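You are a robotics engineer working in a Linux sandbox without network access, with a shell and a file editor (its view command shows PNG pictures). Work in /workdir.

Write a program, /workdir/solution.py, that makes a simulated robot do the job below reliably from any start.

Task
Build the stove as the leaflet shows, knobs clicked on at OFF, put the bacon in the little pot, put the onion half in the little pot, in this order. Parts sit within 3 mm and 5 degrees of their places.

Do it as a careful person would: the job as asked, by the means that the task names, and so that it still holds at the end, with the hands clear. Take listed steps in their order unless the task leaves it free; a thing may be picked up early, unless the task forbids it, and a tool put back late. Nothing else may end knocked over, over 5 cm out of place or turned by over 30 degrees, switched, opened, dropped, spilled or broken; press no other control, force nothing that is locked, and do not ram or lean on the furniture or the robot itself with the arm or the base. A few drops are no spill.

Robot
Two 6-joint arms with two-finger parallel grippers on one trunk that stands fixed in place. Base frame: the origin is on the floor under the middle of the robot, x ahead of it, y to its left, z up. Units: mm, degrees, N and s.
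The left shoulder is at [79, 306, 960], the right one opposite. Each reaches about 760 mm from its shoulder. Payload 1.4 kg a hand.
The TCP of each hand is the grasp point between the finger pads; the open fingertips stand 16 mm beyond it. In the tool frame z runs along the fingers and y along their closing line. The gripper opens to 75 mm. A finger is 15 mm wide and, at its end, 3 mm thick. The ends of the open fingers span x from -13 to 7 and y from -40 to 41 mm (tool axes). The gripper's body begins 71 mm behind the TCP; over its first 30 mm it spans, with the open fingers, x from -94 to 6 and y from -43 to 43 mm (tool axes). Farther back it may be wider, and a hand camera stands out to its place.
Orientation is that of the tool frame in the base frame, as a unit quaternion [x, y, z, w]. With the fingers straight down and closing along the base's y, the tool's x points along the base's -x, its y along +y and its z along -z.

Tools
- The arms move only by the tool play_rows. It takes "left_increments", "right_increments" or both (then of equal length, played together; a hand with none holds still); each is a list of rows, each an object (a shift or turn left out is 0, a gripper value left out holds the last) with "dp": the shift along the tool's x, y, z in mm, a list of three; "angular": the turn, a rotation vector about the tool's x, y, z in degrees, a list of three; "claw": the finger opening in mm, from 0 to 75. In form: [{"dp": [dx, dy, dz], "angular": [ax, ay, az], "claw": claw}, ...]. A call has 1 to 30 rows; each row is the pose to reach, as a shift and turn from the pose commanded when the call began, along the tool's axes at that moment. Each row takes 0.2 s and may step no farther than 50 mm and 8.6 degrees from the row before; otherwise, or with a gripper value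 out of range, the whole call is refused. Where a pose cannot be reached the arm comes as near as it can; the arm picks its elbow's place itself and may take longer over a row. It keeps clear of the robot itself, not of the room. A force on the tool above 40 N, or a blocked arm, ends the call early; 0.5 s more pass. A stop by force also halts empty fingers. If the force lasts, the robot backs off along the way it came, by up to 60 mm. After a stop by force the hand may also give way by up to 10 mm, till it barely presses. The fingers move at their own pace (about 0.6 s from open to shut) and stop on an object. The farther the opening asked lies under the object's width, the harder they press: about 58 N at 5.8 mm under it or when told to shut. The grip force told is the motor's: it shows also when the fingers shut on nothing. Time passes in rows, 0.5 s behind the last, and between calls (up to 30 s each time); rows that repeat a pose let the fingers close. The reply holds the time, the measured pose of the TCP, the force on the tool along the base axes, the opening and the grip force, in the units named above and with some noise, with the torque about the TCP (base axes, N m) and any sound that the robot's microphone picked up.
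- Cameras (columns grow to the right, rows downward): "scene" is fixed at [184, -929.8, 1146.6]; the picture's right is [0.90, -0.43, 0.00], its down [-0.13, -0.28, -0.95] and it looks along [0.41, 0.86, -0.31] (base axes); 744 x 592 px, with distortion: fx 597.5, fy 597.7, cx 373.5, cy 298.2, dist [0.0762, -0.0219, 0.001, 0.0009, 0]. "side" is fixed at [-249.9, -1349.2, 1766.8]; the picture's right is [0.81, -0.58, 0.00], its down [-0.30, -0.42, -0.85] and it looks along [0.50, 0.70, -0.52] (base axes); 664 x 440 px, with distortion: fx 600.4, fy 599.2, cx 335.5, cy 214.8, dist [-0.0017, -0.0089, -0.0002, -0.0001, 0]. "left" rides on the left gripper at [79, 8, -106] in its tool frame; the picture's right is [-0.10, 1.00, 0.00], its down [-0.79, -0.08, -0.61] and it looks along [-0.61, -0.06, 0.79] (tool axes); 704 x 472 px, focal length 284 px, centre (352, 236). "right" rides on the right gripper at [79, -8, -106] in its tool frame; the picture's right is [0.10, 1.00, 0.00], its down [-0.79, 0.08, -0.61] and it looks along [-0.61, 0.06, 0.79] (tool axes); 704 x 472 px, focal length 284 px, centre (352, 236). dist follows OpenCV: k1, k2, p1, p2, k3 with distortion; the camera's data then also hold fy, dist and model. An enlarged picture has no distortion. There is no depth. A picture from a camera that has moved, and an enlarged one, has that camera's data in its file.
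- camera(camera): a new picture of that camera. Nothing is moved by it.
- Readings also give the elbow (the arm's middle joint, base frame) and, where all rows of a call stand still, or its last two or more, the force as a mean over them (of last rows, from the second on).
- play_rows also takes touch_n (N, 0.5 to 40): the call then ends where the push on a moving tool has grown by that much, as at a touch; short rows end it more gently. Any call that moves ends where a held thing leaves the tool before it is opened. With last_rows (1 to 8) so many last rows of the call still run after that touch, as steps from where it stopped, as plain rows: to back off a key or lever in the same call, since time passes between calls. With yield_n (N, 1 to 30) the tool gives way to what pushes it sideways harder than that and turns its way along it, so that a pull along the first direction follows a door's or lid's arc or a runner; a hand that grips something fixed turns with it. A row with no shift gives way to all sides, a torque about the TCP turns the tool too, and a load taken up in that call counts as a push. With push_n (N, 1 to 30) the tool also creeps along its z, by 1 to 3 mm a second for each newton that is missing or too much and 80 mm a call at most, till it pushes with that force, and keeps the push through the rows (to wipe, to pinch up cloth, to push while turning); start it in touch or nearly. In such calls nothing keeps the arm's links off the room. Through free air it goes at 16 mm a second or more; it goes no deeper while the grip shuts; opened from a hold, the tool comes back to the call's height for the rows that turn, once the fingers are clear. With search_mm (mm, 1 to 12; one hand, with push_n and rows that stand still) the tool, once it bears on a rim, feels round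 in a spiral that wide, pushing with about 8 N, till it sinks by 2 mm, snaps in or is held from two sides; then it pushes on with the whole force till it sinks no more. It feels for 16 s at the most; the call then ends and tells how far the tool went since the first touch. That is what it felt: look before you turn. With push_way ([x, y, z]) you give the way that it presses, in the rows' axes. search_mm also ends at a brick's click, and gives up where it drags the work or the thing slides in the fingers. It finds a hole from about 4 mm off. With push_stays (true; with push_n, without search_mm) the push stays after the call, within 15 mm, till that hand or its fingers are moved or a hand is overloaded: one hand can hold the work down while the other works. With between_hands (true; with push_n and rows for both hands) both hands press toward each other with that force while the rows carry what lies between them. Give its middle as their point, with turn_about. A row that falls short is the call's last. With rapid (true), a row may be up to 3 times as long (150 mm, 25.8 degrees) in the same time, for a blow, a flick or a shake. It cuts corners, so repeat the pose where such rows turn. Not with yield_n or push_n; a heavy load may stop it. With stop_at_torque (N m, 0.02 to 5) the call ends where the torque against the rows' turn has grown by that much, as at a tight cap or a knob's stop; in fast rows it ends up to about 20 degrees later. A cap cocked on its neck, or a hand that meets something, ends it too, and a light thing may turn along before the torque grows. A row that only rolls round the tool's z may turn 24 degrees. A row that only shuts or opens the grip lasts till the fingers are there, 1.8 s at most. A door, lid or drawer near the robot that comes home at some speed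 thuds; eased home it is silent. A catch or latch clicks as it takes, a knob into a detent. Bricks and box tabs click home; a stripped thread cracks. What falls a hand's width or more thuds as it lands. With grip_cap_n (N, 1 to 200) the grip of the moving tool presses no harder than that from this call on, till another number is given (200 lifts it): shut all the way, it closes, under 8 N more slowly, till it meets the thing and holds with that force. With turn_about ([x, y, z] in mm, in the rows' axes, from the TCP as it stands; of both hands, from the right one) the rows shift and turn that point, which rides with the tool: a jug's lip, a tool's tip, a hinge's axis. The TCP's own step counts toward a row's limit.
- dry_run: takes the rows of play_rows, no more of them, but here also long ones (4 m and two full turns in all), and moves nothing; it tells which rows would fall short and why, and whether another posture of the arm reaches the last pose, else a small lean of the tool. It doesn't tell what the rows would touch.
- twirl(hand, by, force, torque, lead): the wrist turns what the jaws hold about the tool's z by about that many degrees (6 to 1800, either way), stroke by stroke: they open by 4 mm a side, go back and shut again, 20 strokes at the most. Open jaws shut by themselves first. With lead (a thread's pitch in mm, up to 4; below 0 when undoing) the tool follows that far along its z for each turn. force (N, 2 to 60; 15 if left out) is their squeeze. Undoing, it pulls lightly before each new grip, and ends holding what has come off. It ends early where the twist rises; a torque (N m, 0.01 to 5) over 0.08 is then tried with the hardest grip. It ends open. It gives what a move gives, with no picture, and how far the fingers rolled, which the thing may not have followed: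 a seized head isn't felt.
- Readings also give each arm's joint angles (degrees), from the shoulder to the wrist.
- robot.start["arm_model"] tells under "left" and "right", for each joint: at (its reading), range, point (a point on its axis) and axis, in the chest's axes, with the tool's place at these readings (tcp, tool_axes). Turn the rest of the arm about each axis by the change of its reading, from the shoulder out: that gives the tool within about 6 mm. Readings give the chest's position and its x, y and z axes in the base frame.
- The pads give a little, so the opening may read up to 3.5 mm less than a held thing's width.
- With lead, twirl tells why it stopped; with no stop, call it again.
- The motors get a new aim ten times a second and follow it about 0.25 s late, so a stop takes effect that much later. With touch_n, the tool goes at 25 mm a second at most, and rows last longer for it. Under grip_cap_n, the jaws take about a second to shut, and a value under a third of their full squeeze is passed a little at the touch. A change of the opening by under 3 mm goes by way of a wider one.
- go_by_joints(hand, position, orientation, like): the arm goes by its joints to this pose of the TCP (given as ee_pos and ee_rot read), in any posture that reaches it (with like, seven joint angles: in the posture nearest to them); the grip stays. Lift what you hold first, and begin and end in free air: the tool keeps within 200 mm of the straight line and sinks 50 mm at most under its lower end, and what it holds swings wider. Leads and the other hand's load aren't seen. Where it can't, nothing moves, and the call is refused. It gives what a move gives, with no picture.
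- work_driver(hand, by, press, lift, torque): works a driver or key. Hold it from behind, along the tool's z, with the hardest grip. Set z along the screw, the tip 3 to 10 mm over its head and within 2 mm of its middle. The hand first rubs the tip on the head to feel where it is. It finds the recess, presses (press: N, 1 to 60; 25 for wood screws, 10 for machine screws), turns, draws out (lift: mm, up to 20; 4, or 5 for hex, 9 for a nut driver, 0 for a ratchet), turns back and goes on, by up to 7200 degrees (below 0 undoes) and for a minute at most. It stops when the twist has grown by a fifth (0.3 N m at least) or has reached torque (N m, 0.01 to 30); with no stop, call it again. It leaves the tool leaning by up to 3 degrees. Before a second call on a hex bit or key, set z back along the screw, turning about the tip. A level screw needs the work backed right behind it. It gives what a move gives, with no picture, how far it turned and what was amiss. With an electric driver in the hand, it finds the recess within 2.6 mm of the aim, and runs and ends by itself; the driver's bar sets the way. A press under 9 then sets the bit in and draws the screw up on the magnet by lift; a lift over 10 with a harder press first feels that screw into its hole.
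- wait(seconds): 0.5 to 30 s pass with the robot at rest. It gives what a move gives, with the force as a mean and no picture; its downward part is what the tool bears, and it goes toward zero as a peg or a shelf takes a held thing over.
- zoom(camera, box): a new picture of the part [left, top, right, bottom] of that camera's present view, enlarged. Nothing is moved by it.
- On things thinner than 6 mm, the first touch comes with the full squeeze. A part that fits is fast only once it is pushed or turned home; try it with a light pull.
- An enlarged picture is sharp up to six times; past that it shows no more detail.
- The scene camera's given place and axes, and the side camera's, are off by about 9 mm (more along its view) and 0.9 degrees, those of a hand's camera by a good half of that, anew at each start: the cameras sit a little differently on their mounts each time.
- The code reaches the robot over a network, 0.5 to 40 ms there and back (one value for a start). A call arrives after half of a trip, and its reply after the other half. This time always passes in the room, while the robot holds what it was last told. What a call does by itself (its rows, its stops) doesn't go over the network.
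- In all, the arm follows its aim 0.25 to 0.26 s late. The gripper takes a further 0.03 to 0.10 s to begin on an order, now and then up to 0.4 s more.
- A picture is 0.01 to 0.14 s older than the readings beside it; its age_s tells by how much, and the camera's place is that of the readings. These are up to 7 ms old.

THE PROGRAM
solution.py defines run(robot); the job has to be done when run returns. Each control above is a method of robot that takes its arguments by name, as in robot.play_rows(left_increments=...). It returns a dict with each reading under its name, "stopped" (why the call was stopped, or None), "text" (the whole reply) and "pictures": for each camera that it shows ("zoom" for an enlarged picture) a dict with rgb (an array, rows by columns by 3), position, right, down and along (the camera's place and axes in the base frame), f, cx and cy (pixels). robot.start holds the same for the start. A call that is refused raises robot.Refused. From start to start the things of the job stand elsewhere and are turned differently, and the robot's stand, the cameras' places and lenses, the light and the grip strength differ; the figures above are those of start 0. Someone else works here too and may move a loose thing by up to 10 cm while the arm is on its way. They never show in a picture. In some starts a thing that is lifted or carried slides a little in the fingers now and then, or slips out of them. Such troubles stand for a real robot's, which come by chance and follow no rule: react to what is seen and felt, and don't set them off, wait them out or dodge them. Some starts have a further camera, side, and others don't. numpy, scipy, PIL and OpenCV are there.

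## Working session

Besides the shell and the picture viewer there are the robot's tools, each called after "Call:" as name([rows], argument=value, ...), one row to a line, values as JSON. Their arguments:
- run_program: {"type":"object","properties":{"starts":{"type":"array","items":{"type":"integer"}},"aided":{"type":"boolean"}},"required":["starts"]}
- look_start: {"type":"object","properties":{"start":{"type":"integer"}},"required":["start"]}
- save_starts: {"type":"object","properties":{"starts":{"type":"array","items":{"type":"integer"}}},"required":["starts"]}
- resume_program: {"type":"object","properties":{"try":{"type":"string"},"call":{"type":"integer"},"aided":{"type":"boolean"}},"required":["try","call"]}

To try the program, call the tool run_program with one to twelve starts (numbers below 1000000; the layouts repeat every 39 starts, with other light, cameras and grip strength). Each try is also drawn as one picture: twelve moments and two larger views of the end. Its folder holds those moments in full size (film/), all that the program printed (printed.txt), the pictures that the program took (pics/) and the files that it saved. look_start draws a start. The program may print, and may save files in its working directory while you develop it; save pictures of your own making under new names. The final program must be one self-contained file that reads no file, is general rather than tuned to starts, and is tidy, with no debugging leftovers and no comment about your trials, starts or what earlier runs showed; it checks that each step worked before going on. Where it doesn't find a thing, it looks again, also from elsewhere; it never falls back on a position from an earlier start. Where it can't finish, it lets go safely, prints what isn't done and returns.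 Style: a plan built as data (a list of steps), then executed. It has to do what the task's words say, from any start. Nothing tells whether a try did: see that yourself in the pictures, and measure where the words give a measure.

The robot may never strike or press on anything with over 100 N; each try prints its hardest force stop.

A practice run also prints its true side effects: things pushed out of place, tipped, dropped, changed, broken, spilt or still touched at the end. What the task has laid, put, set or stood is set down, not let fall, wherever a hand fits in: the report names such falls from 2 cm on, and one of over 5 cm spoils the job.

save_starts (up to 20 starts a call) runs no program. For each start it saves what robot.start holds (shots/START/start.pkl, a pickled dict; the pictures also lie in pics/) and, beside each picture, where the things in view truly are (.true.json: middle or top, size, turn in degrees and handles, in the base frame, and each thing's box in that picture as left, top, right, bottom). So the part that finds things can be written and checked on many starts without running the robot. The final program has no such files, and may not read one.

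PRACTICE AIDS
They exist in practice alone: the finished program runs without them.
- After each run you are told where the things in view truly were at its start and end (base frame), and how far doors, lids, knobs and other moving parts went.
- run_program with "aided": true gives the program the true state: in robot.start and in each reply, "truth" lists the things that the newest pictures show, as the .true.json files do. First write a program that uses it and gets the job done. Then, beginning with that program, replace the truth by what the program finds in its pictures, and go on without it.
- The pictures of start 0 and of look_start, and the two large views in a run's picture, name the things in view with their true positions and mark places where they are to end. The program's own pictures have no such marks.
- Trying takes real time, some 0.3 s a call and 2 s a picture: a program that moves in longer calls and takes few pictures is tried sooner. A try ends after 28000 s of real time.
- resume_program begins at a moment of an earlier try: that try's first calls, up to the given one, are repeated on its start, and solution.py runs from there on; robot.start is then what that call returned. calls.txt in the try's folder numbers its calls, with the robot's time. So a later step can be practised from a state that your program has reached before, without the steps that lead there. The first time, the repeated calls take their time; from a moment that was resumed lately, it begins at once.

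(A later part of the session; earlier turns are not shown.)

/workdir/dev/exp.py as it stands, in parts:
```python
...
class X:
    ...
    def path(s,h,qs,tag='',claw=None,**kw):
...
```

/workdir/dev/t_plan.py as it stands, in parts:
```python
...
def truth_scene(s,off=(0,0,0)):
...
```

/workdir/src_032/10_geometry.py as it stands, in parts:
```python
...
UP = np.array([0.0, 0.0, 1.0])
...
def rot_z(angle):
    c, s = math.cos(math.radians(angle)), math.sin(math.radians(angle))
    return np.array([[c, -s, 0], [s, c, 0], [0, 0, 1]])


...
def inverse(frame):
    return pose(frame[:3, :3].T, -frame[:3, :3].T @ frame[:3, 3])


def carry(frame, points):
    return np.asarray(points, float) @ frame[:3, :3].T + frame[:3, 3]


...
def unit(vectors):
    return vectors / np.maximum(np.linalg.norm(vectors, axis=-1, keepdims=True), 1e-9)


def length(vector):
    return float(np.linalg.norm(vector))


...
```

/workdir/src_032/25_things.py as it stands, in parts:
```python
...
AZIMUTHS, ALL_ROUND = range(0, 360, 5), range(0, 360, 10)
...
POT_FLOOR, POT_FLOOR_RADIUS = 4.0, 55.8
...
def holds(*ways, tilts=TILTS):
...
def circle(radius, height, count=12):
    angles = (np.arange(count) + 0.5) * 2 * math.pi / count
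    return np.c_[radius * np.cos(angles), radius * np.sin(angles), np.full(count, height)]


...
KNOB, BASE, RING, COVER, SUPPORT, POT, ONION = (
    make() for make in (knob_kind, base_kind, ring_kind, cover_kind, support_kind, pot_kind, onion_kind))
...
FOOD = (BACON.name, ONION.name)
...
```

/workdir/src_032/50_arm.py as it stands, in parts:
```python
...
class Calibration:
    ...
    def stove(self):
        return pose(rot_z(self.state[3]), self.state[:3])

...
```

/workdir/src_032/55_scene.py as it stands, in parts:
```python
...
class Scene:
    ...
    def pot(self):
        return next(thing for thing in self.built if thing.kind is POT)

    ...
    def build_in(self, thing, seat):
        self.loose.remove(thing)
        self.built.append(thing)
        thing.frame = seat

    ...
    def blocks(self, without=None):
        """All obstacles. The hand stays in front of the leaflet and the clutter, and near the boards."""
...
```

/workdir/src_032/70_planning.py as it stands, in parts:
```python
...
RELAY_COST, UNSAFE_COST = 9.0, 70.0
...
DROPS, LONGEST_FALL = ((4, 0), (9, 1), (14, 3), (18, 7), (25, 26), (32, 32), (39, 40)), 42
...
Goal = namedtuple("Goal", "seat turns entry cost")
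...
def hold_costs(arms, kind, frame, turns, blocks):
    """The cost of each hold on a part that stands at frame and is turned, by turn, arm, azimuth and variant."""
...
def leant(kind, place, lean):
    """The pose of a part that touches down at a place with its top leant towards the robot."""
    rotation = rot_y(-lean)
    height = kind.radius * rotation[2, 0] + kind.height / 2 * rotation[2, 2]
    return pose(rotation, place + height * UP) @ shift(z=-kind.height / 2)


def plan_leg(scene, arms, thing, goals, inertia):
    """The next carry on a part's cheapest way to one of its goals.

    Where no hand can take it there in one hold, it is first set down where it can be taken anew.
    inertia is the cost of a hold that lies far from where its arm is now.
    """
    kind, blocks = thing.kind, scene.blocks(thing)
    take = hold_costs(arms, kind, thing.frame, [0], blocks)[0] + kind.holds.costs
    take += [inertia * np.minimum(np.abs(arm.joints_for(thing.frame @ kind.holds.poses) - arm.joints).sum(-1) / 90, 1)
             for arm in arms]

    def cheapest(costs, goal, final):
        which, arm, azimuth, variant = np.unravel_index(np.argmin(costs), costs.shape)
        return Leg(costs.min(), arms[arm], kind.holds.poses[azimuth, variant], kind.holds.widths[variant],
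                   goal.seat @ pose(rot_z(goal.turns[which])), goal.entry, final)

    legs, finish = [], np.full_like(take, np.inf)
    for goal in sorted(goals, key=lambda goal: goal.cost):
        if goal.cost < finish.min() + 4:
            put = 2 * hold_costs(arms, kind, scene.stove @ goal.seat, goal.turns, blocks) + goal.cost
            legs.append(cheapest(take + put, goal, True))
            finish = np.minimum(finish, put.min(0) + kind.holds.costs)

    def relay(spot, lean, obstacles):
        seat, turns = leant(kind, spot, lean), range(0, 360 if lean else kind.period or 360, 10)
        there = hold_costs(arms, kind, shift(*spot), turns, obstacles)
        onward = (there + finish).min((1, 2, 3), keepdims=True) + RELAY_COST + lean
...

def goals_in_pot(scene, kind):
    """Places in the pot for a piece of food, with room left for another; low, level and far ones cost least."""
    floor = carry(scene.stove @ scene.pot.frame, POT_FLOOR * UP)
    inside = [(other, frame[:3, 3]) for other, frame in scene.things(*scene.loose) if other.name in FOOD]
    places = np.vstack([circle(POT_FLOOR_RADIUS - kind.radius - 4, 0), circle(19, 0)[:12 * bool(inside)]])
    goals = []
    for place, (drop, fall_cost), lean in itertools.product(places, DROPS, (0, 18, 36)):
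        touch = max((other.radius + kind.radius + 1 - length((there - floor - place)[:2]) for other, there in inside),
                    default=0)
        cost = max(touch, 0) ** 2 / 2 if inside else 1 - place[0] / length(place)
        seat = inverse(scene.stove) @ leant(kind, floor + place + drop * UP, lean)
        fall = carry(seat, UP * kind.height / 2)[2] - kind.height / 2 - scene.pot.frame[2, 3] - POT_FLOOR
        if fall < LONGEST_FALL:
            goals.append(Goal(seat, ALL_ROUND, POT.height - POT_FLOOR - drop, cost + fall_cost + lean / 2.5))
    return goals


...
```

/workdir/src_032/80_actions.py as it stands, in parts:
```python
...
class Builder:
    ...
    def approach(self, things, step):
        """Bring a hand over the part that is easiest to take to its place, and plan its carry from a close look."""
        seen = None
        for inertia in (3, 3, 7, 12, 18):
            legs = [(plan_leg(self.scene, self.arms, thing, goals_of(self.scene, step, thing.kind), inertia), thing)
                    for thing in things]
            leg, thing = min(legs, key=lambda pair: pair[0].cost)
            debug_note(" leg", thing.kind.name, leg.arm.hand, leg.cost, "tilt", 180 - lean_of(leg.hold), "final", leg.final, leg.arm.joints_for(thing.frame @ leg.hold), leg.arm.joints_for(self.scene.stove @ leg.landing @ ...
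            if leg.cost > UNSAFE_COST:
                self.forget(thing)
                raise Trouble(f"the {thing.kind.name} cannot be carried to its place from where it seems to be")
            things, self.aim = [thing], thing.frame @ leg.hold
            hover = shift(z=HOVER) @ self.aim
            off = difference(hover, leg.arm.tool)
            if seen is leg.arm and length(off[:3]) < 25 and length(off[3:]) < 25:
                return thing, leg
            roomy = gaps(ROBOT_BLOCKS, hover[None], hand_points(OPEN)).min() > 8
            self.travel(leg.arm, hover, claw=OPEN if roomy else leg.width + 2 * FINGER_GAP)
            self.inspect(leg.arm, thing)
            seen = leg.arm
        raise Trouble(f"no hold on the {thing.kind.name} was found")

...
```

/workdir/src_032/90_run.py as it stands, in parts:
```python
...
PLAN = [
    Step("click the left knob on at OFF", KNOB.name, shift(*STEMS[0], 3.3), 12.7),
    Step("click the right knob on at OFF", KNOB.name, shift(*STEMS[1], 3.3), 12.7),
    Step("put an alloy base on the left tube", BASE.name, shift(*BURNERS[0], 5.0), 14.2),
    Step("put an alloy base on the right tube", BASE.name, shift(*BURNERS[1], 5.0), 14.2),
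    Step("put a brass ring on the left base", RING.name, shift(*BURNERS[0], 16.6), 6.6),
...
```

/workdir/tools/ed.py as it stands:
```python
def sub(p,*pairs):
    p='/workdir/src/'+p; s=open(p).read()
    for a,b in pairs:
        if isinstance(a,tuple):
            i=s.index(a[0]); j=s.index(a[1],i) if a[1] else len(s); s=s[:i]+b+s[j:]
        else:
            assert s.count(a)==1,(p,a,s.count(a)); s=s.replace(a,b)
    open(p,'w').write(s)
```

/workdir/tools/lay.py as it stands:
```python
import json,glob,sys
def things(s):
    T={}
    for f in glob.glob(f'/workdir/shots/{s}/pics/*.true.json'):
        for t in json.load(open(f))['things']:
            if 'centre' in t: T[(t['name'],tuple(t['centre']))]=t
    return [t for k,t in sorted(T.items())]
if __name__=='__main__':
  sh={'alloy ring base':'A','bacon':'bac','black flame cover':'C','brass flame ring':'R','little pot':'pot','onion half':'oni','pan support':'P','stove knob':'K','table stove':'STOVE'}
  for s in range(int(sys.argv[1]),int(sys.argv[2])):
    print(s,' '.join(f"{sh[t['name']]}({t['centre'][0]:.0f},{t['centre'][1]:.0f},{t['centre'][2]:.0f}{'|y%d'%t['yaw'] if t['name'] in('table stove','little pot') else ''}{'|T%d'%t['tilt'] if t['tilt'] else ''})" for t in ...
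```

```bash
cd /workdir; cat src/40_kinematics.py; cat dev/t_plan.py; cat dev/t_foodgap.py
```

```text
# ---------------------------------------------------------------- the arm's geometry

SIDES = {"left": 1, "right": -1}
SHOULDER = np.array([60.0, 300.0, 960.0])
SHOULDER_LINK, UPPER_ARM, FOREARM, WRIST_LINK, FOREARM_BEND = 20.0, 264.0, 252.24, 74.0, 103.76
WRIST_TO_TCP = np.array([44.0, 0.0, 166.3])
STRETCHED = FOREARM_BEND - 90
LOWEST = np.array([-145.0, -85.0, STRETCHED + 25, -85.0, 6.0, -115.0])
HIGHEST = np.array([170.0, 115.0, 165.0, 85.0, 174.0, 115.0])


def shoulder(side):
    return SHOULDER * [1, side, 1]


def chain(side, joints):
    """The tool's pose, and a point on each joint's axis with that axis."""
    swing = rot_z(-side * joints[0])
    points = [shoulder(side), shoulder(side) + swing[:, 0] * SHOULDER_LINK]
    points.append(points[1] + swing @ rot_y(joints[1])[:, 2] * UPPER_ARM)
    points.append(points[2] + swing @ rot_y(joints[1] + joints[2] - FOREARM_BEND)[:, 0] * FOREARM)
    pitched = swing @ rot_y(joints[1] + joints[2] + joints[3])
    points += [points[3] + pitched[:, 2] * WRIST_LINK] * 2
    rotation = pitched @ rot_x(-side * (joints[4] - 90)) @ rot_z(-side * joints[5])
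    axes = [-side * UP, *[swing[:, 1]] * 3, -side * pitched[:, 0], -side * rotation[:, 2]]
    return pose(rotation, points[4] + rotation @ WRIST_TO_TCP), np.array(points), np.array(axes)


def forward(side, joints):
    return chain(side, joints)[0]


def jacobian(side, joints, point):
    """How a point that rides with the tool shifts and turns for each degree of each joint."""
    _, points, axes = chain(side, joints)
    return np.c_[np.radians(np.cross(axes, point - points)), axes].T


def backward(side, tools):
    """Joint angles for one tool pose or an array of them. Out of reach, the elbow comes out below STRETCHED."""
    rotation = tools[..., :3, :3]
    wrist = tools[..., :3, 3] - rotation @ WRIST_TO_TCP - shoulder(side)
    swing = np.arctan2(wrist[..., 1], wrist[..., 0])
    cos, sin = np.cos(swing)[..., None], np.sin(swing)[..., None]
    out = cos * rotation[..., 0, :] + sin * rotation[..., 1, :]
    across = cos * rotation[..., 1, :] - sin * rotation[..., 0, :]
    pitch = np.arctan2(out[..., 2], rotation[..., 2, 2]) % (2 * math.pi)
    sway, roll = -np.arcsin(np.clip(across[..., 2], -1, 1)), np.arctan2(across[..., 0], across[..., 1])
    far = np.hypot(wrist[..., 0], wrist[..., 1]) - SHOULDER_LINK - WRIST_LINK * np.sin(pitch)
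    high = wrist[..., 2] - WRIST_LINK * np.cos(pitch)
    bend = (far ** 2 + high ** 2 - UPPER_ARM ** 2 - FOREARM ** 2) / (2 * UPPER_ARM * FOREARM)
    elbow = np.arccos(np.clip(bend, -1, 1))
    lift = np.arctan2(far, high) - np.arctan2(FOREARM * np.sin(elbow), UPPER_ARM + FOREARM * np.cos(elbow))
    joints = np.degrees(np.stack([-side * swing, lift, elbow, pitch - lift - elbow, -side * sway, -side * roll], -1))
    joints[..., 2] -= 100 * np.maximum(bend - 1, 0)
    return joints + [0, 0, STRETCHED, -STRETCHED, 90, 0]


def spare_travel(joints):
    """Degrees left to the nearest joint limit; below zero where a pose cannot be reached."""
    return np.minimum(joints - LOWEST, HIGHEST - joints).min(-1)


def weight_torques(side, joints):
    """Torques (N m) on the joints from the arm's own weight."""
    tool, points, axes = chain(side, joints)
    places = [points[1:3].mean(0), points[2:4].mean(0), points[3], points[4], carry(tool, [-44, 0, -120])]
    torques = np.zeros(6)
    for place, weight, last in zip(places, (11.8, 9.8, 3.9, 3.9, 8.8), (2, 3, 4, 5, 6)):
        torques[:last] += (axes[:last] * np.cross(UP, place - points[:last])).sum(1) * weight / 1000
    return torques


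def load_torques(side, joints, point):
    """Torques (N m) on the joints from each newton that hangs at a point of the tool."""
    tool, points, axes = chain(side, joints)
    return (axes * np.cross(UP, carry(tool, point) - points)).sum(1) / 1000


exec(open('/workdir/dev/load.py').read())
def truth_scene(s,off=(0,0,0)):
    S=pickle.load(open(f'/workdir/shots/{s}/start.pkl','rb')); cal=Calibration(); arms=[Arm(FakeRobot(S),h,cal) for h in SIDES]
    T=truth(s); st=[t for t in T if t['name']=='table stove'][0]; cal.put_stove(pose(rot_z(st['yaw']),(*st['centre'][:2],792))); scene=Scene(cal)
    B={t['name']:t for t in T if 'board' in t['name']}
    l,r=B.get('stove grate board'),B.get('little pot board')
    c=st['centre']
    lp=l['centre'][:2] if l else ([r['centre'][0],r['centre'][1]+630] if r else [c[0]-35,c[1]+315]); rp=r['centre'][:2] if r else [lp[0],lp[1]-630]
    scene.boards=[shift(*lp,740),shift(*rp,740)]
    for t in T:
        if t['name'] in NAMES:
            k=NAMES[t['name']]
            if t['tilt']==90: k=BACON_ON_SIDE; t=dict(t,tilt=0,centre=t['centre'])
            R=scene.rests(k,np.array(t['centre']),t['yaw']); f=min(R,key=lambda f:abs(lean_of(f)-t['tilt'])+abs(carry(f,[0,0,k.height/2])[2]-t['centre'][2]))
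            f[:3,3]+=t['centre']-carry(f,[0,0,k.height/2]); scene.loose.append(Thing(k,shift(*off)@f))
    scene.boards=[shift(*off)@b for b in scene.boards]; cal.state[:3]+=off
    return scene,arms
if __name__=='__main__':
  dx=float(([a[1:] for a in sys.argv[1:] if a[0]=='x']+[0])[0]); lim=float(([a[1:] for a in sys.argv[1:] if a[0]=='c']+[0])[0])
  for s in [int(a) for a in sys.argv[1:] if a.isdigit()]:
    scene,arms=truth_scene(s,(dx,0,0)); out=[]; t0=time.time()
    for step in PLAN[:-1]:
        cands=[t for t in scene.loose if t.kind.name==step.name]
        txt=''; worst=0
        for n in range(3):
            def goals(k): return goals_of(scene,step,k)
            leg,thing=min(((plan_leg(scene,arms,t,goals(t.kind),3),t) for t in cands),key=lambda p:p[0].cost); cands=[thing]; worst=max(worst,leg.cost)
            bl=scene.blocks(thing); a=thing.frame@leg.hold; b=scene.stove@leg.landing@leg.hold
            g=[gaps(bl,x[None],hand_points(leg.width+8)).min() for x in (a,b)]; q=[leg.arm.joints_for(x) for x in (a,b)]
            tilt=np.degrees(np.arctan2(leg.hold[2,0],-leg.hold[2,2]))
            txt+='%s%.0f t%.0f e%.0f/%.0f g%.0f/%.0f'%(leg.arm.hand[0].upper(),leg.cost,tilt,q[0][2],q[1][2],*g)+(' l%.0f'%lean_of(leg.landing) if lean_of(leg.landing)>1 else '')+('' if leg.final else '>')
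            if step.seat is None and leg.final: txt+=' d%.0f'%(leg.landing[2,3]-53.9)+' @%.0f,%.0f'%tuple((scene.stove[:3,:3]@(leg.landing-scene.pot.frame)[:3,3])[:2])
            if leg.final:
                scene.loose.remove(thing); thing.frame=leg.landing; scene.built.append(thing)
                if step.seat is None: thing.frame=pose(rot_z(yaw_of(leg.landing)),(*carry(leg.landing,UP*14)[:2],53.9))
                break
            f=scene.stove@leg.landing; thing.frame=pose(rot_z(yaw_of(f)),scene.grounded(f[None,:2,3])[0])
        if worst>lim or step.seat is None: out.append(step.name.split()[-1][:3]+':'+txt)
    print(s,'%.0fs'%(time.time()-t0),' | '.join(out),flush=True)
exec(open('/workdir/dev/load.py').read())
import glob
for d in sorted(sum((glob.glob(f'/workdir/runs/{p}') for p in sys.argv[1:]),[])):
    run=d.split('/')[-1]
    try: L=getlog(run)
    except Exception as e: print(run,e); continue
    notes=L['notes']; out=[]; pot=None; leg=None; last=None
    for i,l in enumerate(notes):
        if l.startswith(' leg'): leg=l
        m=re.search(r'check #(\d+) (little pot|bacon|onion half)',l)
        if 'lowered' in l: low=np.array(re.search(r'\[(.*?)\]',l).group(1).split(),float)[:3]
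        if m:
            T=L['looks'][int(m.group(1))]['truth']
            if not T: continue
            p=[t for t in T if t['name']=='little pot']
            if not p: continue
            now=np.r_[p[0]['centre'][:2],p[0]['yaw']]
            if m.group(2)!='little pot' and pot is not None and leg is not last:
                w=leg.split(); k=w.index('tilt'); last=leg
                print(run,m.group(2)[:5],w[k-2],'cost',w[k-1],'tilt',w[k+1],'low',low,'pot moved',now-pot)
            pot=now
```

```bash
cd /workdir; export OMP_NUM_THREADS=1 OPENBLAS_NUM_THREADS=1; (python dev/t_plan.py 0 1 2 3 4 5 6 7 8 9 c99 > /tmp/a.txt &  python dev/t_plan.py 10 11 12 13 14 15 16 17 18 19 c99 > /tmp/b.txt; wait); cat /tmp/a.txt /tmp/b.txt; python - <<'E'
import sys
sys.path[:0]=['/workdir/tools']
from lay import things
for s in range(20):
    st=[t for t in things(s) if t['name']=='table stove'][0]; print(s,st['centre'],st['yaw'],end=' | ')
E
```

```text
0 10s bac:R21 t-44 e132/56 g14/4 l18 d16 @31,-7 | hal:R48 t-50 e122/54 g2/2 d32 @-18,-5
1 10s bac:R11 t-44 e140/52 g8/8 d4 @20,20 | hal:R24 t-16 e108/101 g3/2>L13 t-44 e81/59 g3/3 d9 @8,-29
2 15s bac:L12 t-47 e43/145 g7/6 d4 @27,-7 | hal:R18 t-8 e127/112 g2/2>L6 t-0 e79/103 g2/6 d9 @-18,5
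3 7s bac:L7 t-37 e111/87 g9/4 d4 @27,-7 | hal:L12 t-22 e47/77 g4/3 d14 @-18,5
4 12s bac:L6 t-41 e92/64 g8/9 d4 @27,-7 | hal:R34 t-8 e72/67 g2/2>L23 t-16 e73/65 g2/3 l18 d25 @-9,13
5 9s bac:L6 t-33 e105/74 g9/5 d4 @28,-7 | hal:R21 t-8 e85/71 g2/2>L10 t-16 e80/58 g4/4 d14 @-18,5
6 7s bac:L9 t-44 e50/51 g5/6 d4 @27,-7 | hal:L35 t-37 e58/57 g4/3 d25 @-18,5
7 5s bac:R11 t-44 e151/52 g8/8 d4 @20,20 | hal:L14 t-44 e47/59 g3/3 d9 @8,-29
8 9s bac:L6 t-41 e59/125 g8/9 d4 @27,-7 | hal:R16 t-44 e141/49 g3/3 d9 @-8,29
9 10s bac:L6 t-41 e64/86 g8/6 d4 @27,-7 | hal:R22 t-0 e97/90 g2/2>L11 t-16 e62/54 g4/4 d14 @-18,5
10 11s bac:L5 t-33 e102/100 g8/5 d4 @27,-7 | hal:R18 t-8 e132/93 g2/2>L6 t-0 e88/61 g2/6 d9 @-18,5
11 8s bac:L6 t-37 e57/112 g10/4 d4 @27,-7 | hal:L8 t-8 e46/86 g2/4 d9 @-18,5
12 13s bac:R17 t19 e128/91 g4/8>L6 t-33 e92/88 g8/5 d4 @27,-7 | hal:R14 t-22 e142/62 g4/3 d14 @-18,-5
13 15s bac:R11 t-44 e137/57 g8/8 d4 @20,20 | hal:R19 t-8 e115/94 g2/2>L8 t-0 e104/81 g2/6 d9 @-13,-13
14 15s bac:L6 t-41 e65/68 g8/6 d4 @27,-7 | hal:R34 t-8 e98/98 g2/2>L22 t-28 e88/60 g2/1 d18 @-18,5
15 5s bac:L6 t-33 e92/88 g8/5 d4 @27,-7 | hal:L10 t-16 e56/75 g4/4 d14 @-18,5
16 13s bac:R15 t-0 e136/66 g8/8>R6 t-33 e117/68 g8/5 d4 @20,20 | hal:R12 t-16 e136/49 g4/4 d14 @-13,-13
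17 11s bac:L5 t-33 e93/100 g8/5 d4 @27,-7 | hal:R18 t-8 e124/93 g2/2>L6 t-0 e88/62 g2/6 d9 @-18,5
18 8s bac:L6 t-37 e81/94 g8/4 d4 @27,-7 | hal:R18 t-0 e130/83 g2/2>L7 t-8 e70/59 g2/4 d9 @-18,5
19 6s bac:L7 t-44 e52/117 g9/6 d4 @27,-7 | hal:L12 t-22 e54/100 g4/3 d14 @-18,5
0 [632.0, 75.0, 775.0] -88.0 | 1 [535.0, 125.0, 775.0] -90.0 | 2 [418.0, 173.0, 775.0] 93.0 | 3 [520.0, 276.0, 775.0] -89.0 | 4 [585.0, 225.0, 775.0] -90.0 | 5 [535.0, 275.0, 775.0] -90.0 | 6 [585.0, 125.0, 775.0] -90.0 | 7 [535.0, 125.0, 775.0] -90.0 | 8 [500.0, 169.0, 775.0] 174.0 | 9 [485.0, 125.0, 775.0] -90.0 | 10 [446.0, 223.0, 775.0] -90.0 | 11 [435.0, 275.0, 775.0] -90.0 | 12 [435.0, 125.0, 775.0] -90.0 | 13 [470.0, 79.0, 775.0] 89.0 | 14 [535.0, 125.0, 775.0] -90.0 | 15 [485.0, 225.0, 775.0] -90.0 | 16 [435.0, 125.0, 775.0] -90.0 | 17 [443.0, 224.0, 775.0] -89.0 | 18 [485.0, 225.0, 775.0] -90.0 | 19 [435.0, 225.0, 775.0] -90.0 | 
```

```bash
cd /workdir; export OMP_NUM_THREADS=1 OPENBLAS_NUM_THREADS=1; sed -n 1,58p src/25_things.py; cat > dev/t_food2.py <<'E'
__name__='x'
exec(open('/workdir/dev/t_plan.py').read())
for s in map(int,sys.argv[1:]):
    scene,arms=truth_scene(s)
    for step in PLAN[:11]:
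        t=[t for t in scene.loose if t.kind.name==step.name][0]; scene.build_in(t,step.seat)
    bac=[t for t in scene.loose if t.kind.name=='bacon'][0]; oni=[t for t in scene.loose if t.kind is ONION][0]
    floor=carry(scene.stove@scene.pot.frame,POT_FLOOR*UP); print(s,floor)
    def best(thing,place):
        kind=thing.kind; res=[]
        for (drop,fc),lean in itertools.product(DROPS,(0,18,36)):
            if res and fc+lean/2.5>min(res)[0]: continue
            seat=leant(kind,floor+place+drop*UP,lean)
            c=2*hold_costs(arms,kind,seat,[0],scene.blocks(thing))[0]+kind.holds.costs+fc+lean/2.5
            if kind is not ONION: c=(2*hold_costs(arms,kind,seat,range(0,360,20),scene.blocks(thing))+kind.holds.costs+fc+lean/2.5).min(0)
            res.append((c.min(),drop,lean,'LR'[np.unravel_index(np.argmin(c),c.shape)[0]]))
        return min(res)
    for thing,radii in ((bac,(28,)),(oni,(0,10,19,27))):
        for r in radii:
            print(thing.kind.name[:5],r,' '.join('%d:%.0f/d%d/l%d%s'%(a,*best(thing,rot_z(a)[:,0]*r)) for a in (range(0,360,30) if r else [0])),flush=True)
E
(python dev/t_food2.py 0 4 > /tmp/a.txt & python dev/t_food2.py 6 14 > /tmp/b.txt; wait); cat /tmp/a.txt /tmp/b.txt
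```

```text
# ---------------------------------------------------------------- the things of the job

# What the hand has to keep clear of: a rounded rectangle (or only its wall), solid from its top downward.
Block = namedtuple("Block", "frame top half radius wall", defaults=((0.0, 0.0), 0.0, 0.0))

# A way to hold a part: at which azimuths, how wide it is there, how high the fingertips stand on it, where the
# pads lie along and across the tool's azimuth, and how much farther along it for each degree of tilt.
Way = namedtuple("Way", "azimuths width tips outward aside per_tilt", defaults=(0.0, 0.0, 0.0))

# All tool poses round a part and their costs, by azimuth and variant, with each variant's width.
Holds = namedtuple("Holds", "poses costs widths")

# A kind of part. Its frame lies in the middle of its underside, and it looks the same after a turn by
# period (0 if round). Its weight and the squeeze that it bears are in N.
Kind = namedtuple("Kind", "name shape blocks radius height period weight squeeze holds colours")

HOME = np.eye(4)
AZIMUTHS, ALL_ROUND = range(0, 360, 5), range(0, 360, 10)
TILTS = (-45, -36, -27, -19, -10, 0, 8, 16, 22, 28, 33, 37, 41, 44, 47, 50, 53)
STOVE_HEIGHT, STOVE_HALF = 52.0, (165.0, 105.0)
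BURNERS, STEMS = ((-82.0, 28.0), (82.0, 28.0)), ((-45.0, -76.0), (45.0, -76.0))
BOARD_HALF, BOARD_HEIGHT, BOARD_WALL = (160.0, 130.0), 9.0, (10.0, 39.0)
POT_FLOOR, POT_FLOOR_RADIUS = 4.0, 55.8
FIRM, GENTLE = 200, 14


def holds(*ways, tilts=TILTS):
    poses, costs, widths = [], [], []
    for way, tilt in itertools.product(ways, tilts):
        for rank, tip in enumerate(way.tips):
            axes = pointing(0, tilt)
            height = tip + 5.5 * math.cos(math.radians(tilt)) + 6.0 * abs(math.sin(math.radians(tilt)))
            tool = pose(axes, [way.outward + way.per_tilt * tilt, way.aside, height] - 10.5 * axes[:, 2])
            poses.append([pose(rot_z(azimuth)) @ tool for azimuth in AZIMUTHS])
            costs.append(np.where(np.isin(AZIMUTHS, way.azimuths), 2.0 * rank + ((tilt - 10) / 22) ** 2, np.inf))
            widths.append(way.width)
    return Holds(np.swapaxes(poses, 0, 1), np.transpose(costs), np.array(widths))


def circle(radius, height, count=12):
    angles = (np.arange(count) + 0.5) * 2 * math.pi / count
    return np.c_[radius * np.cos(angles), radius * np.sin(angles), np.full(count, height)]


def rectangle(x, y, height):
    """Points along the sides of a rectangle of these half lengths."""
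    marks = np.linspace(-0.85, 0.85, 5)
    return np.array([(a * x, b * y, height) for k in marks for end in (-1, 1) for a, b in ((k, end), (end, k))])


def stove_shape():
    shape = Shape(5).box((-165, 165), (-104.8, 104.8), (-45, 0), radius=4, crease=0, foot=False)
    for x, y in BURNERS:
        shape.lathe([(0, 0, -1), (54.9, 0, 0.5), (54.9, 3.6, 0.3), (53.1, 4.9, 0), (0, 4.9, -1)], (x, y, 0), 3)
        shape.lathe([(0, 4.9, -1), (9.9, 4.9, 0), (9.9, 17, 0.5), (7.2, 19.2, 1), (0, 19.2, -1)], (x, y, 0), 1.5)
    for x, y in STEMS:
        shape.lathe([(0, 0, -1), (7.9, 0, 1), (7.9, 3, 1), (2.9, 3, -1), (2.9, 14.9, 0), (2, 16, 0), (0, 16, -1)],
                    (x, y, 0), 1.5)
0 [662.84  -5.97 845.9 ]
bacon 28 0:14/d4/l18R 30:15/d9/l18R 60:18/d14/l18R 90:22/d18/l18L 120:22/d18/l18L 150:34/d25/l0L 180:26/d18/l18R 210:33/d25/l0R 240:21/d18/l18R 270:22/d18/l18R 300:19/d14/l18L 330:16/d9/l18R
onion 0 0:28/d18/l36R
onion 10 0:24/d18/l18R 30:35/d18/l18L 60:24/d18/l18L 90:28/d18/l18L 120:37/d25/l18L 150:38/d32/l0L 180:40/d32/l0R 210:38/d32/l0R 240:37/d25/l18R 270:27/d18/l18R 300:23/d18/l18R 330:24/d18/l18R
onion 19 0:21/d18/l18R 30:28/d18/l36L 60:32/d18/l36L 90:43/d32/l18L 120:42/d32/l18L 150:39/d32/l0L 180:44/d32/l0R 210:39/d32/l0R 240:41/d25/l18R 270:43/d32/l18R 300:30/d18/l36R 330:26/d14/l36R
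onion 27 0:20/d18/l18R 30:35/d18/l18R 60:45/d32/l18R 90:51/d32/l36L 120:45/d32/l18L 150:47/d32/l18L 180:46/d32/l18R 210:46/d32/l18R 240:45/d32/l18R 270:51/d32/l36R 300:46/d32/l18L 330:40/d25/l18L
4 [613.  143.  845.9]
bacon 28 0:2/d4/l0L 30:5/d9/l0L 60:8/d9/l0L 90:13/d9/l18L 120:12/d14/l18L 150:11/d18/l0L 180:8/d14/l0L 210:14/d18/l0L 240:15/d14/l18L 270:8/d9/l0L 300:4/d4/l0L 330:3/d4/l0L
onion 0 0:3/d9/l0L
onion 10 0:4/d4/l0L 30:4/d9/l0L 60:7/d14/l0L 90:11/d9/l18L 120:12/d14/l18L 150:6/d14/l0L 180:6/d14/l0L 210:12/d18/l0L 240:11/d14/l0L 270:6/d14/l0L 300:4/d9/l0L 330:4/d4/l0L
onion 19 0:4/d9/l0L 30:6/d9/l0L 60:12/d14/l0L 90:13/d14/l18L 120:15/d14/l18L 150:11/d18/l0L 180:11/d18/l0L 210:19/d18/l18L 240:17/d14/l18L 270:12/d14/l0L 300:6/d9/l0L 330:4/d9/l0L
onion 27 0:4/d4/l0L 30:7/d9/l0L 60:18/d18/l0L 90:37/d25/l18L 120:35/d18/l36L 150:35/d32/l0L 180:20/d18/l18L 210:27/d14/l36L 240:26/d18/l36L 270:17/d18/l0L 300:7/d9/l0L 330:4/d4/l0L
6 [613.   43.  845.9]
bacon 28 0:5/d4/l0L 30:7/d9/l0L 60:9/d4/l0R 90:15/d9/l18L 120:14/d14/l18L 150:13/d18/l0L 180:15/d14/l0L 210:22/d18/l18R 240:15/d18/l0L 270:9/d4/l0L 300:5/d9/l0L 330:4/d4/l0L
onion 0 0:8/d9/l0L
onion 10 0:7/d14/l0L 30:11/d14/l0L 60:12/d9/l18L 90:13/d14/l18L 120:15/d14/l18L 150:15/d14/l18L 180:18/d18/l18L 210:18/d18/l18L 240:21/d14/l36L 270:12/d18/l0L 300:8/d14/l0L 330:6/d9/l0L
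onion 19 0:8/d9/l0L 30:12/d14/l18L 60:18/d9/l36L 90:19/d18/l18L 120:23/d18/l18L 150:24/d18/l18L 180:29/d18/l36L 210:29/d18/l18L 240:26/d18/l36L 270:21/d18/l0L 300:9/d9/l0L 330:6/d9/l0L
onion 27 0:7/d9/l0L 30:11/d14/l0R 60:23/d18/l0R 90:43/d32/l18L 120:41/d32/l18L 150:36/d32/l0L 180:36/d18/l36L 210:42/d32/l0R 240:44/d32/l18R 270:25/d18/l0L 300:9/d14/l0L 330:5/d9/l0L
14 [563.   43.  845.9]
bacon 28 0:3/d4/l0L 30:4/d4/l0R 60:5/d4/l0R 90:7/d9/l0R 120:9/d14/l0L 150:11/d18/l0L 180:8/d14/l0L 210:13/d18/l0R 240:11/d14/l0L 270:6/d9/l0L 300:3/d4/l0L 330:3/d4/l0L
onion 0 0:3/d9/l0L
onion 10 0:3/d9/l0L 30:5/d9/l0L 60:7/d14/l0L 90:10/d18/l0L 120:7/d14/l0L 150:5/d14/l0L 180:6/d14/l0L 210:10/d18/l0L 240:7/d14/l0L 270:5/d9/l0L 300:3/d9/l0L 330:3/d4/l0L
onion 19 0:4/d9/l0L 30:6/d9/l0R 60:8/d9/l0R 90:12/d14/l18L 120:13/d18/l0L 150:10/d18/l0L 180:12/d18/l0L 210:20/d18/l18L 240:19/d14/l18L 270:7/d14/l0L 300:4/d9/l0L 330:3/d9/l0L
onion 27 0:5/d4/l0L 30:5/d9/l0R 60:7/d9/l0R 90:15/d18/l0R 120:26/d18/l18L 150:34/d32/l0L 180:20/d18/l18L 210:27/d14/l36L 240:23/d14/l36L 270:12/d9/l0L 300:5/d4/l0L 330:3/d4/l0L
```

```bash
cd /workdir/tools; python - <<'E'
from ed import sub
s=open('/workdir/src/70_planning.py').read()
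i=s.index('def goals_in_pot'); 
new='''def goals_over(scene, kind, place, cost):
    """The ways to let a piece of food go over a place on the pot's floor; low and level ones cost least."""
    floor, goals = carry(scene.stove @ scene.pot.frame, POT_FLOOR * UP), []
    for (drop, fall_cost), lean in itertools.product(DROPS, (0, 18, 36)):
        seat = leant(kind, floor + place + drop * UP, lean)
        if carry(seat, UP * kind.height / 2)[2] - kind.height / 2 - floor[2] < LONGEST_FALL:
            goals.append(Goal(inverse(scene.stove) @ seat, ALL_ROUND, POT.height - POT_FLOOR - drop,
                              cost + fall_cost + lean / 2.5))
    return goals


def onion_cost(scene, arms, place):
    """The least cost of letting the onion half go at that place in the pot."""
    least, blocks = UNSAFE_COST / 2, scene.blocks()
    for goal in sorted(goals_over(scene, ONION, place, 0.0), key=lambda goal: goal.cost):
        if goal.cost < least:
            put = 2 * hold_costs(arms, ONION, scene.stove @ goal.seat, [0], blocks) + ONION.holds.costs
            least = min(least, put.min() + goal.cost)
    return least


def goals_in_pot(scene, arms, kind):
    """Places in the pot for a piece of food. The first piece leaves a good place for the second, across from it."""
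    middle = (scene.stove @ scene.pot.frame)[:3, 3]
    inside = [(other, frame[:3, 3]) for other, frame in scene.things(*scene.loose) if other.name in FOOD]
    goals = []
    for place in np.vstack([circle(POT_FLOOR_RADIUS - kind.radius - 4, 0), circle(19, 0)[:12 * bool(inside)]]):
        touches = [other.radius + kind.radius + 1 - length((there - middle - place)[:2]) for other, there in inside]
        cost = max(*touches, 0) ** 2 / 2 if inside else onion_cost(scene, arms, -20 * unit(place))
        goals += goals_over(scene, kind, place, cost)
    least = min(goal.cost for goal in goals)
    return [goal._replace(cost=goal.cost - least * (not inside)) for goal in goals]


def goals_of(scene, arms, step, kind):
    if step.seat is None:
        return goals_in_pot(scene, arms, kind)
    return [Goal(step.seat, range(0, 360, kind.period or 10), step.entry, 0.0)]


'''
open('/workdir/src/70_planning.py','w').write(s[:i]+new)
sub('80_actions.py',('''            legs = [(plan_leg(self.scene, self.arms, thing, goals_of(self.scene, step, thing.kind), inertia), thing)
                    for thing in things]
''','''            legs = [(plan_leg(self.scene, self.arms, thing, step, inertia), thing) for thing in things]
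'''))
sub('70_planning.py',('def plan_leg(scene, arms, thing, goals, inertia):','def plan_leg(scene, arms, thing, step, inertia):'),
('''The next carry on a part's cheapest way to one of its goals.''','''The next carry on a part's cheapest way to one of the goals that a step of the plan has for it.'''),
('for goal in sorted(goals, key=lambda goal: goal.cost):\n        if goal.cost < finish','for goal in sorted(goals_of(scene, arms, step, kind), key=lambda goal: goal.cost):\n        if goal.cost < finish'))
E
cd ..; sed -i 's/plan_leg(scene,arms,t,goals(t.kind),3)/plan_leg(scene,arms,t,step,3)/' dev/t_plan.py; export OMP_NUM_THREADS=1 OPENBLAS_NUM_THREADS=1; (python dev/t_plan.py 0 1 2 3 4 5 6 7 8 9 c99 > /tmp/a.txt &  python dev/t_plan.py 10 11 12 13 14 15 16 17 18 19 c99 > /tmp/b.txt; wait); cat /tmp/a.txt /tmp/b.txt
```

```text
0 10s bac:R34 t-33 e151/55 g19/2 l18 d25 @-22,-7 | hal:R26 t-44 e116/49 g5/3 l18 d25 @33,8
1 11s bac:R19 t-44 e139/53 g16/2 d9 @-7,27 | hal:R21 t-16 e108/109 g3/2>L9 t-33 e96/53 g2/3 d9 @5,-18
2 14s bac:L12 t-47 e43/145 g7/6 d4 @27,-7 | hal:R18 t-8 e127/112 g2/2>L6 t-0 e79/103 g2/6 d9 @-18,5
3 5s bac:L6 t-8 e89/52 g8/3 d4 @-27,7 | hal:L7 t-28 e64/74 g2/5 d9 @18,-5
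4 6s bac:L10 t-28 e70/58 g16/3 d14 @-27,7 | hal:L9 t-44 e59/69 g3/3 d9 @29,-8
5 5s bac:L6 t-16 e82/63 g9/3 d9 @-28,7 | hal:L7 t-33 e68/78 g2/7 d9 @18,-5
6 9s bac:L25 t-47 e57/56 g4/3 d4 @7,-27 | hal:R32 t-41 e146/49 g2/1 l18 d25 @25,21
7 7s bac:R19 t-44 e150/53 g15/2 d9 @-7,27 | hal:L10 t-44 e47/73 g3/3 d9 @21,-21
8 10s bac:L6 t-41 e59/125 g8/9 d4 @27,-7 | hal:R16 t-44 e141/49 g3/3 d9 @-8,29
9 11s bac:L10 t-41 e64/86 g8/6 d4 @27,-7 | hal:R22 t-0 e97/90 g2/2>L11 t-16 e62/54 g4/4 d14 @-18,5
10 12s bac:L5 t-33 e102/100 g8/5 d4 @27,-7 | hal:R18 t-8 e132/93 g2/2>L6 t-0 e88/61 g2/6 d9 @-18,5
11 8s bac:L6 t-37 e57/112 g10/4 d4 @27,-7 | hal:L8 t-8 e46/86 g2/4 d9 @-18,5
12 13s bac:R17 t19 e128/96 g4/8>L5 t-8 e64/64 g8/3 d4 @-20,20 | hal:R14 t-28 e145/55 g2/3 d9 @18,-5
13 14s bac:R12 t-44 e137/57 g8/8 d4 @20,20 | hal:R19 t-8 e115/94 g2/2>L8 t-0 e104/81 g2/6 d9 @-13,-13
14 7s bac:L17 t-33 e44/73 g16/3 d18 @-27,7 | hal:R12 t-44 e141/50 g3/3 d9 @21,21
15 6s bac:L6 t-33 e92/88 g8/5 d4 @27,-7 | hal:L10 t-16 e56/75 g4/4 d14 @-18,5
16 14s bac:R15 t-0 e136/106 g8/8>L5 t-8 e101/64 g8/3 d4 @-20,20 | hal:L9 t-41 e55/103 g2/4 d9 @13,-13
17 12s bac:L5 t-33 e93/100 g8/5 d4 @27,-7 | hal:R18 t-8 e124/93 g2/2>L6 t-0 e88/62 g2/6 d9 @-18,5
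18 9s bac:L6 t-37 e81/94 g8/4 d4 @27,-7 | hal:R18 t-0 e130/83 g2/2>L7 t-8 e70/59 g2/4 d9 @-18,5
19 8s bac:L7 t-44 e52/117 g9/6 d4 @27,-7 | hal:L12 t-22 e54/100 g4/3 d14 @-18,5
```

```bash
cd /workdir; cp src_032/70_planning.py src_032/80_actions.py src/; sed -i 's/plan_leg(scene,arms,t,step,3)/plan_leg(scene,arms,t,goals(t.kind),3)/' dev/t_plan.py; diff -r src src_032; python tools/build.py; cat tools/endchk.py; cat tools/potacc.py | head -20
```

```text
diff -r src/30_vision_core.py src_032/30_vision_core.py
15a16
>         self.tones = np.log(self.rgb.astype(np.float32) + DARKNESS) @ TONE_AXES
17,20d17
< 
<     @property
<     def tones(self):
<         return cv2.transform(cv2.LUT(self.rgb, np.log(np.arange(256, dtype=np.float32) + DARKNESS)), TONE_AXES.T)
diff -r src/35_colours.py src_032/35_colours.py
19c19
<     """For each colour, how surely each pixel has it (0 to 255), whatever the light and the camera's cast."""
---
>     """For each colour, how surely each pixel has it, whatever the light and the camera's cast."""
32c32
<         view.colours = {name: np.uint8(255 * value / total + 0.5) for name, value in odds.items()}
---
>         view.colours = {name: value / total for name, value in odds.items()}
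46c46
<             share = sum(colour_maps(view)[name] / np.float32(255) for name in colours.split() if name != "not")
---
>             share = sum(colour_maps(view)[name] for name in colours.split() if name != "not")
2196 lines
"""end state by the last truths that the aided looks logged"""
exec(open('/workdir/dev/load.py').read())
for d in sorted(sum((glob.glob(f'/workdir/runs/{p}') for p in sys.argv[1:]),[])):
    run=d.split('/')[-1]; L=getlog(run); out=[]
    T=L['looks'][-1]['truth'] or []
    st=[t for t in T if t['name']=='table stove']; p=[t for t in T if t['name']=='little pot']
    if st and p:
        S=pose(rot_z(st[0]['yaw']),(*st[0]['centre'][:2],792)); off=carry(inverse(S),p[0]['centre'])[:2]-BURNERS[1]
        print(run,'pot',off,'%.1f'%length(off),'yaw',wrap(p[0]['yaw']-st[0]['yaw'],180))
import glob,re,sys
import numpy as np
num=r'-?\d+\.?\d*'
for f in sorted(sum((glob.glob(f'/workdir/runs/{p}/dbg.txt') for p in sys.argv[1:]),[])):
    lines=open(f).read().splitlines(); low=None; food=False
    for i,l in enumerate(lines):
        if 'lowered' in l: low=[float(x) for x in re.findall(num,l)][:3]
        if 'leg little pot' in l: leg=l
        if re.search(r'check #\d+ little pot',l) and i+1<len(lines) and 'TRUE' in lines[i+1]:
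            m=[float(x) for x in re.findall(num,l[l.index('['):])]; t=[float(x) for x in re.findall(num,lines[i+1][lines[i+1].index('['):])]
            print(f.split('/')[-2],leg.split()[3],'low',low[:2],'meas %.1f %.1f z %.1f yaw %.1f'%(m[0],m[1],m[2],m[5]),'true %.1f %.1f yaw %.0f'%(t[0],t[1],t[3]),'|t| %.1f'%np.hypot(*t[:2]),'err %.1f %.1f'%(m[0]-t[0],m[1]-t[1]))
```

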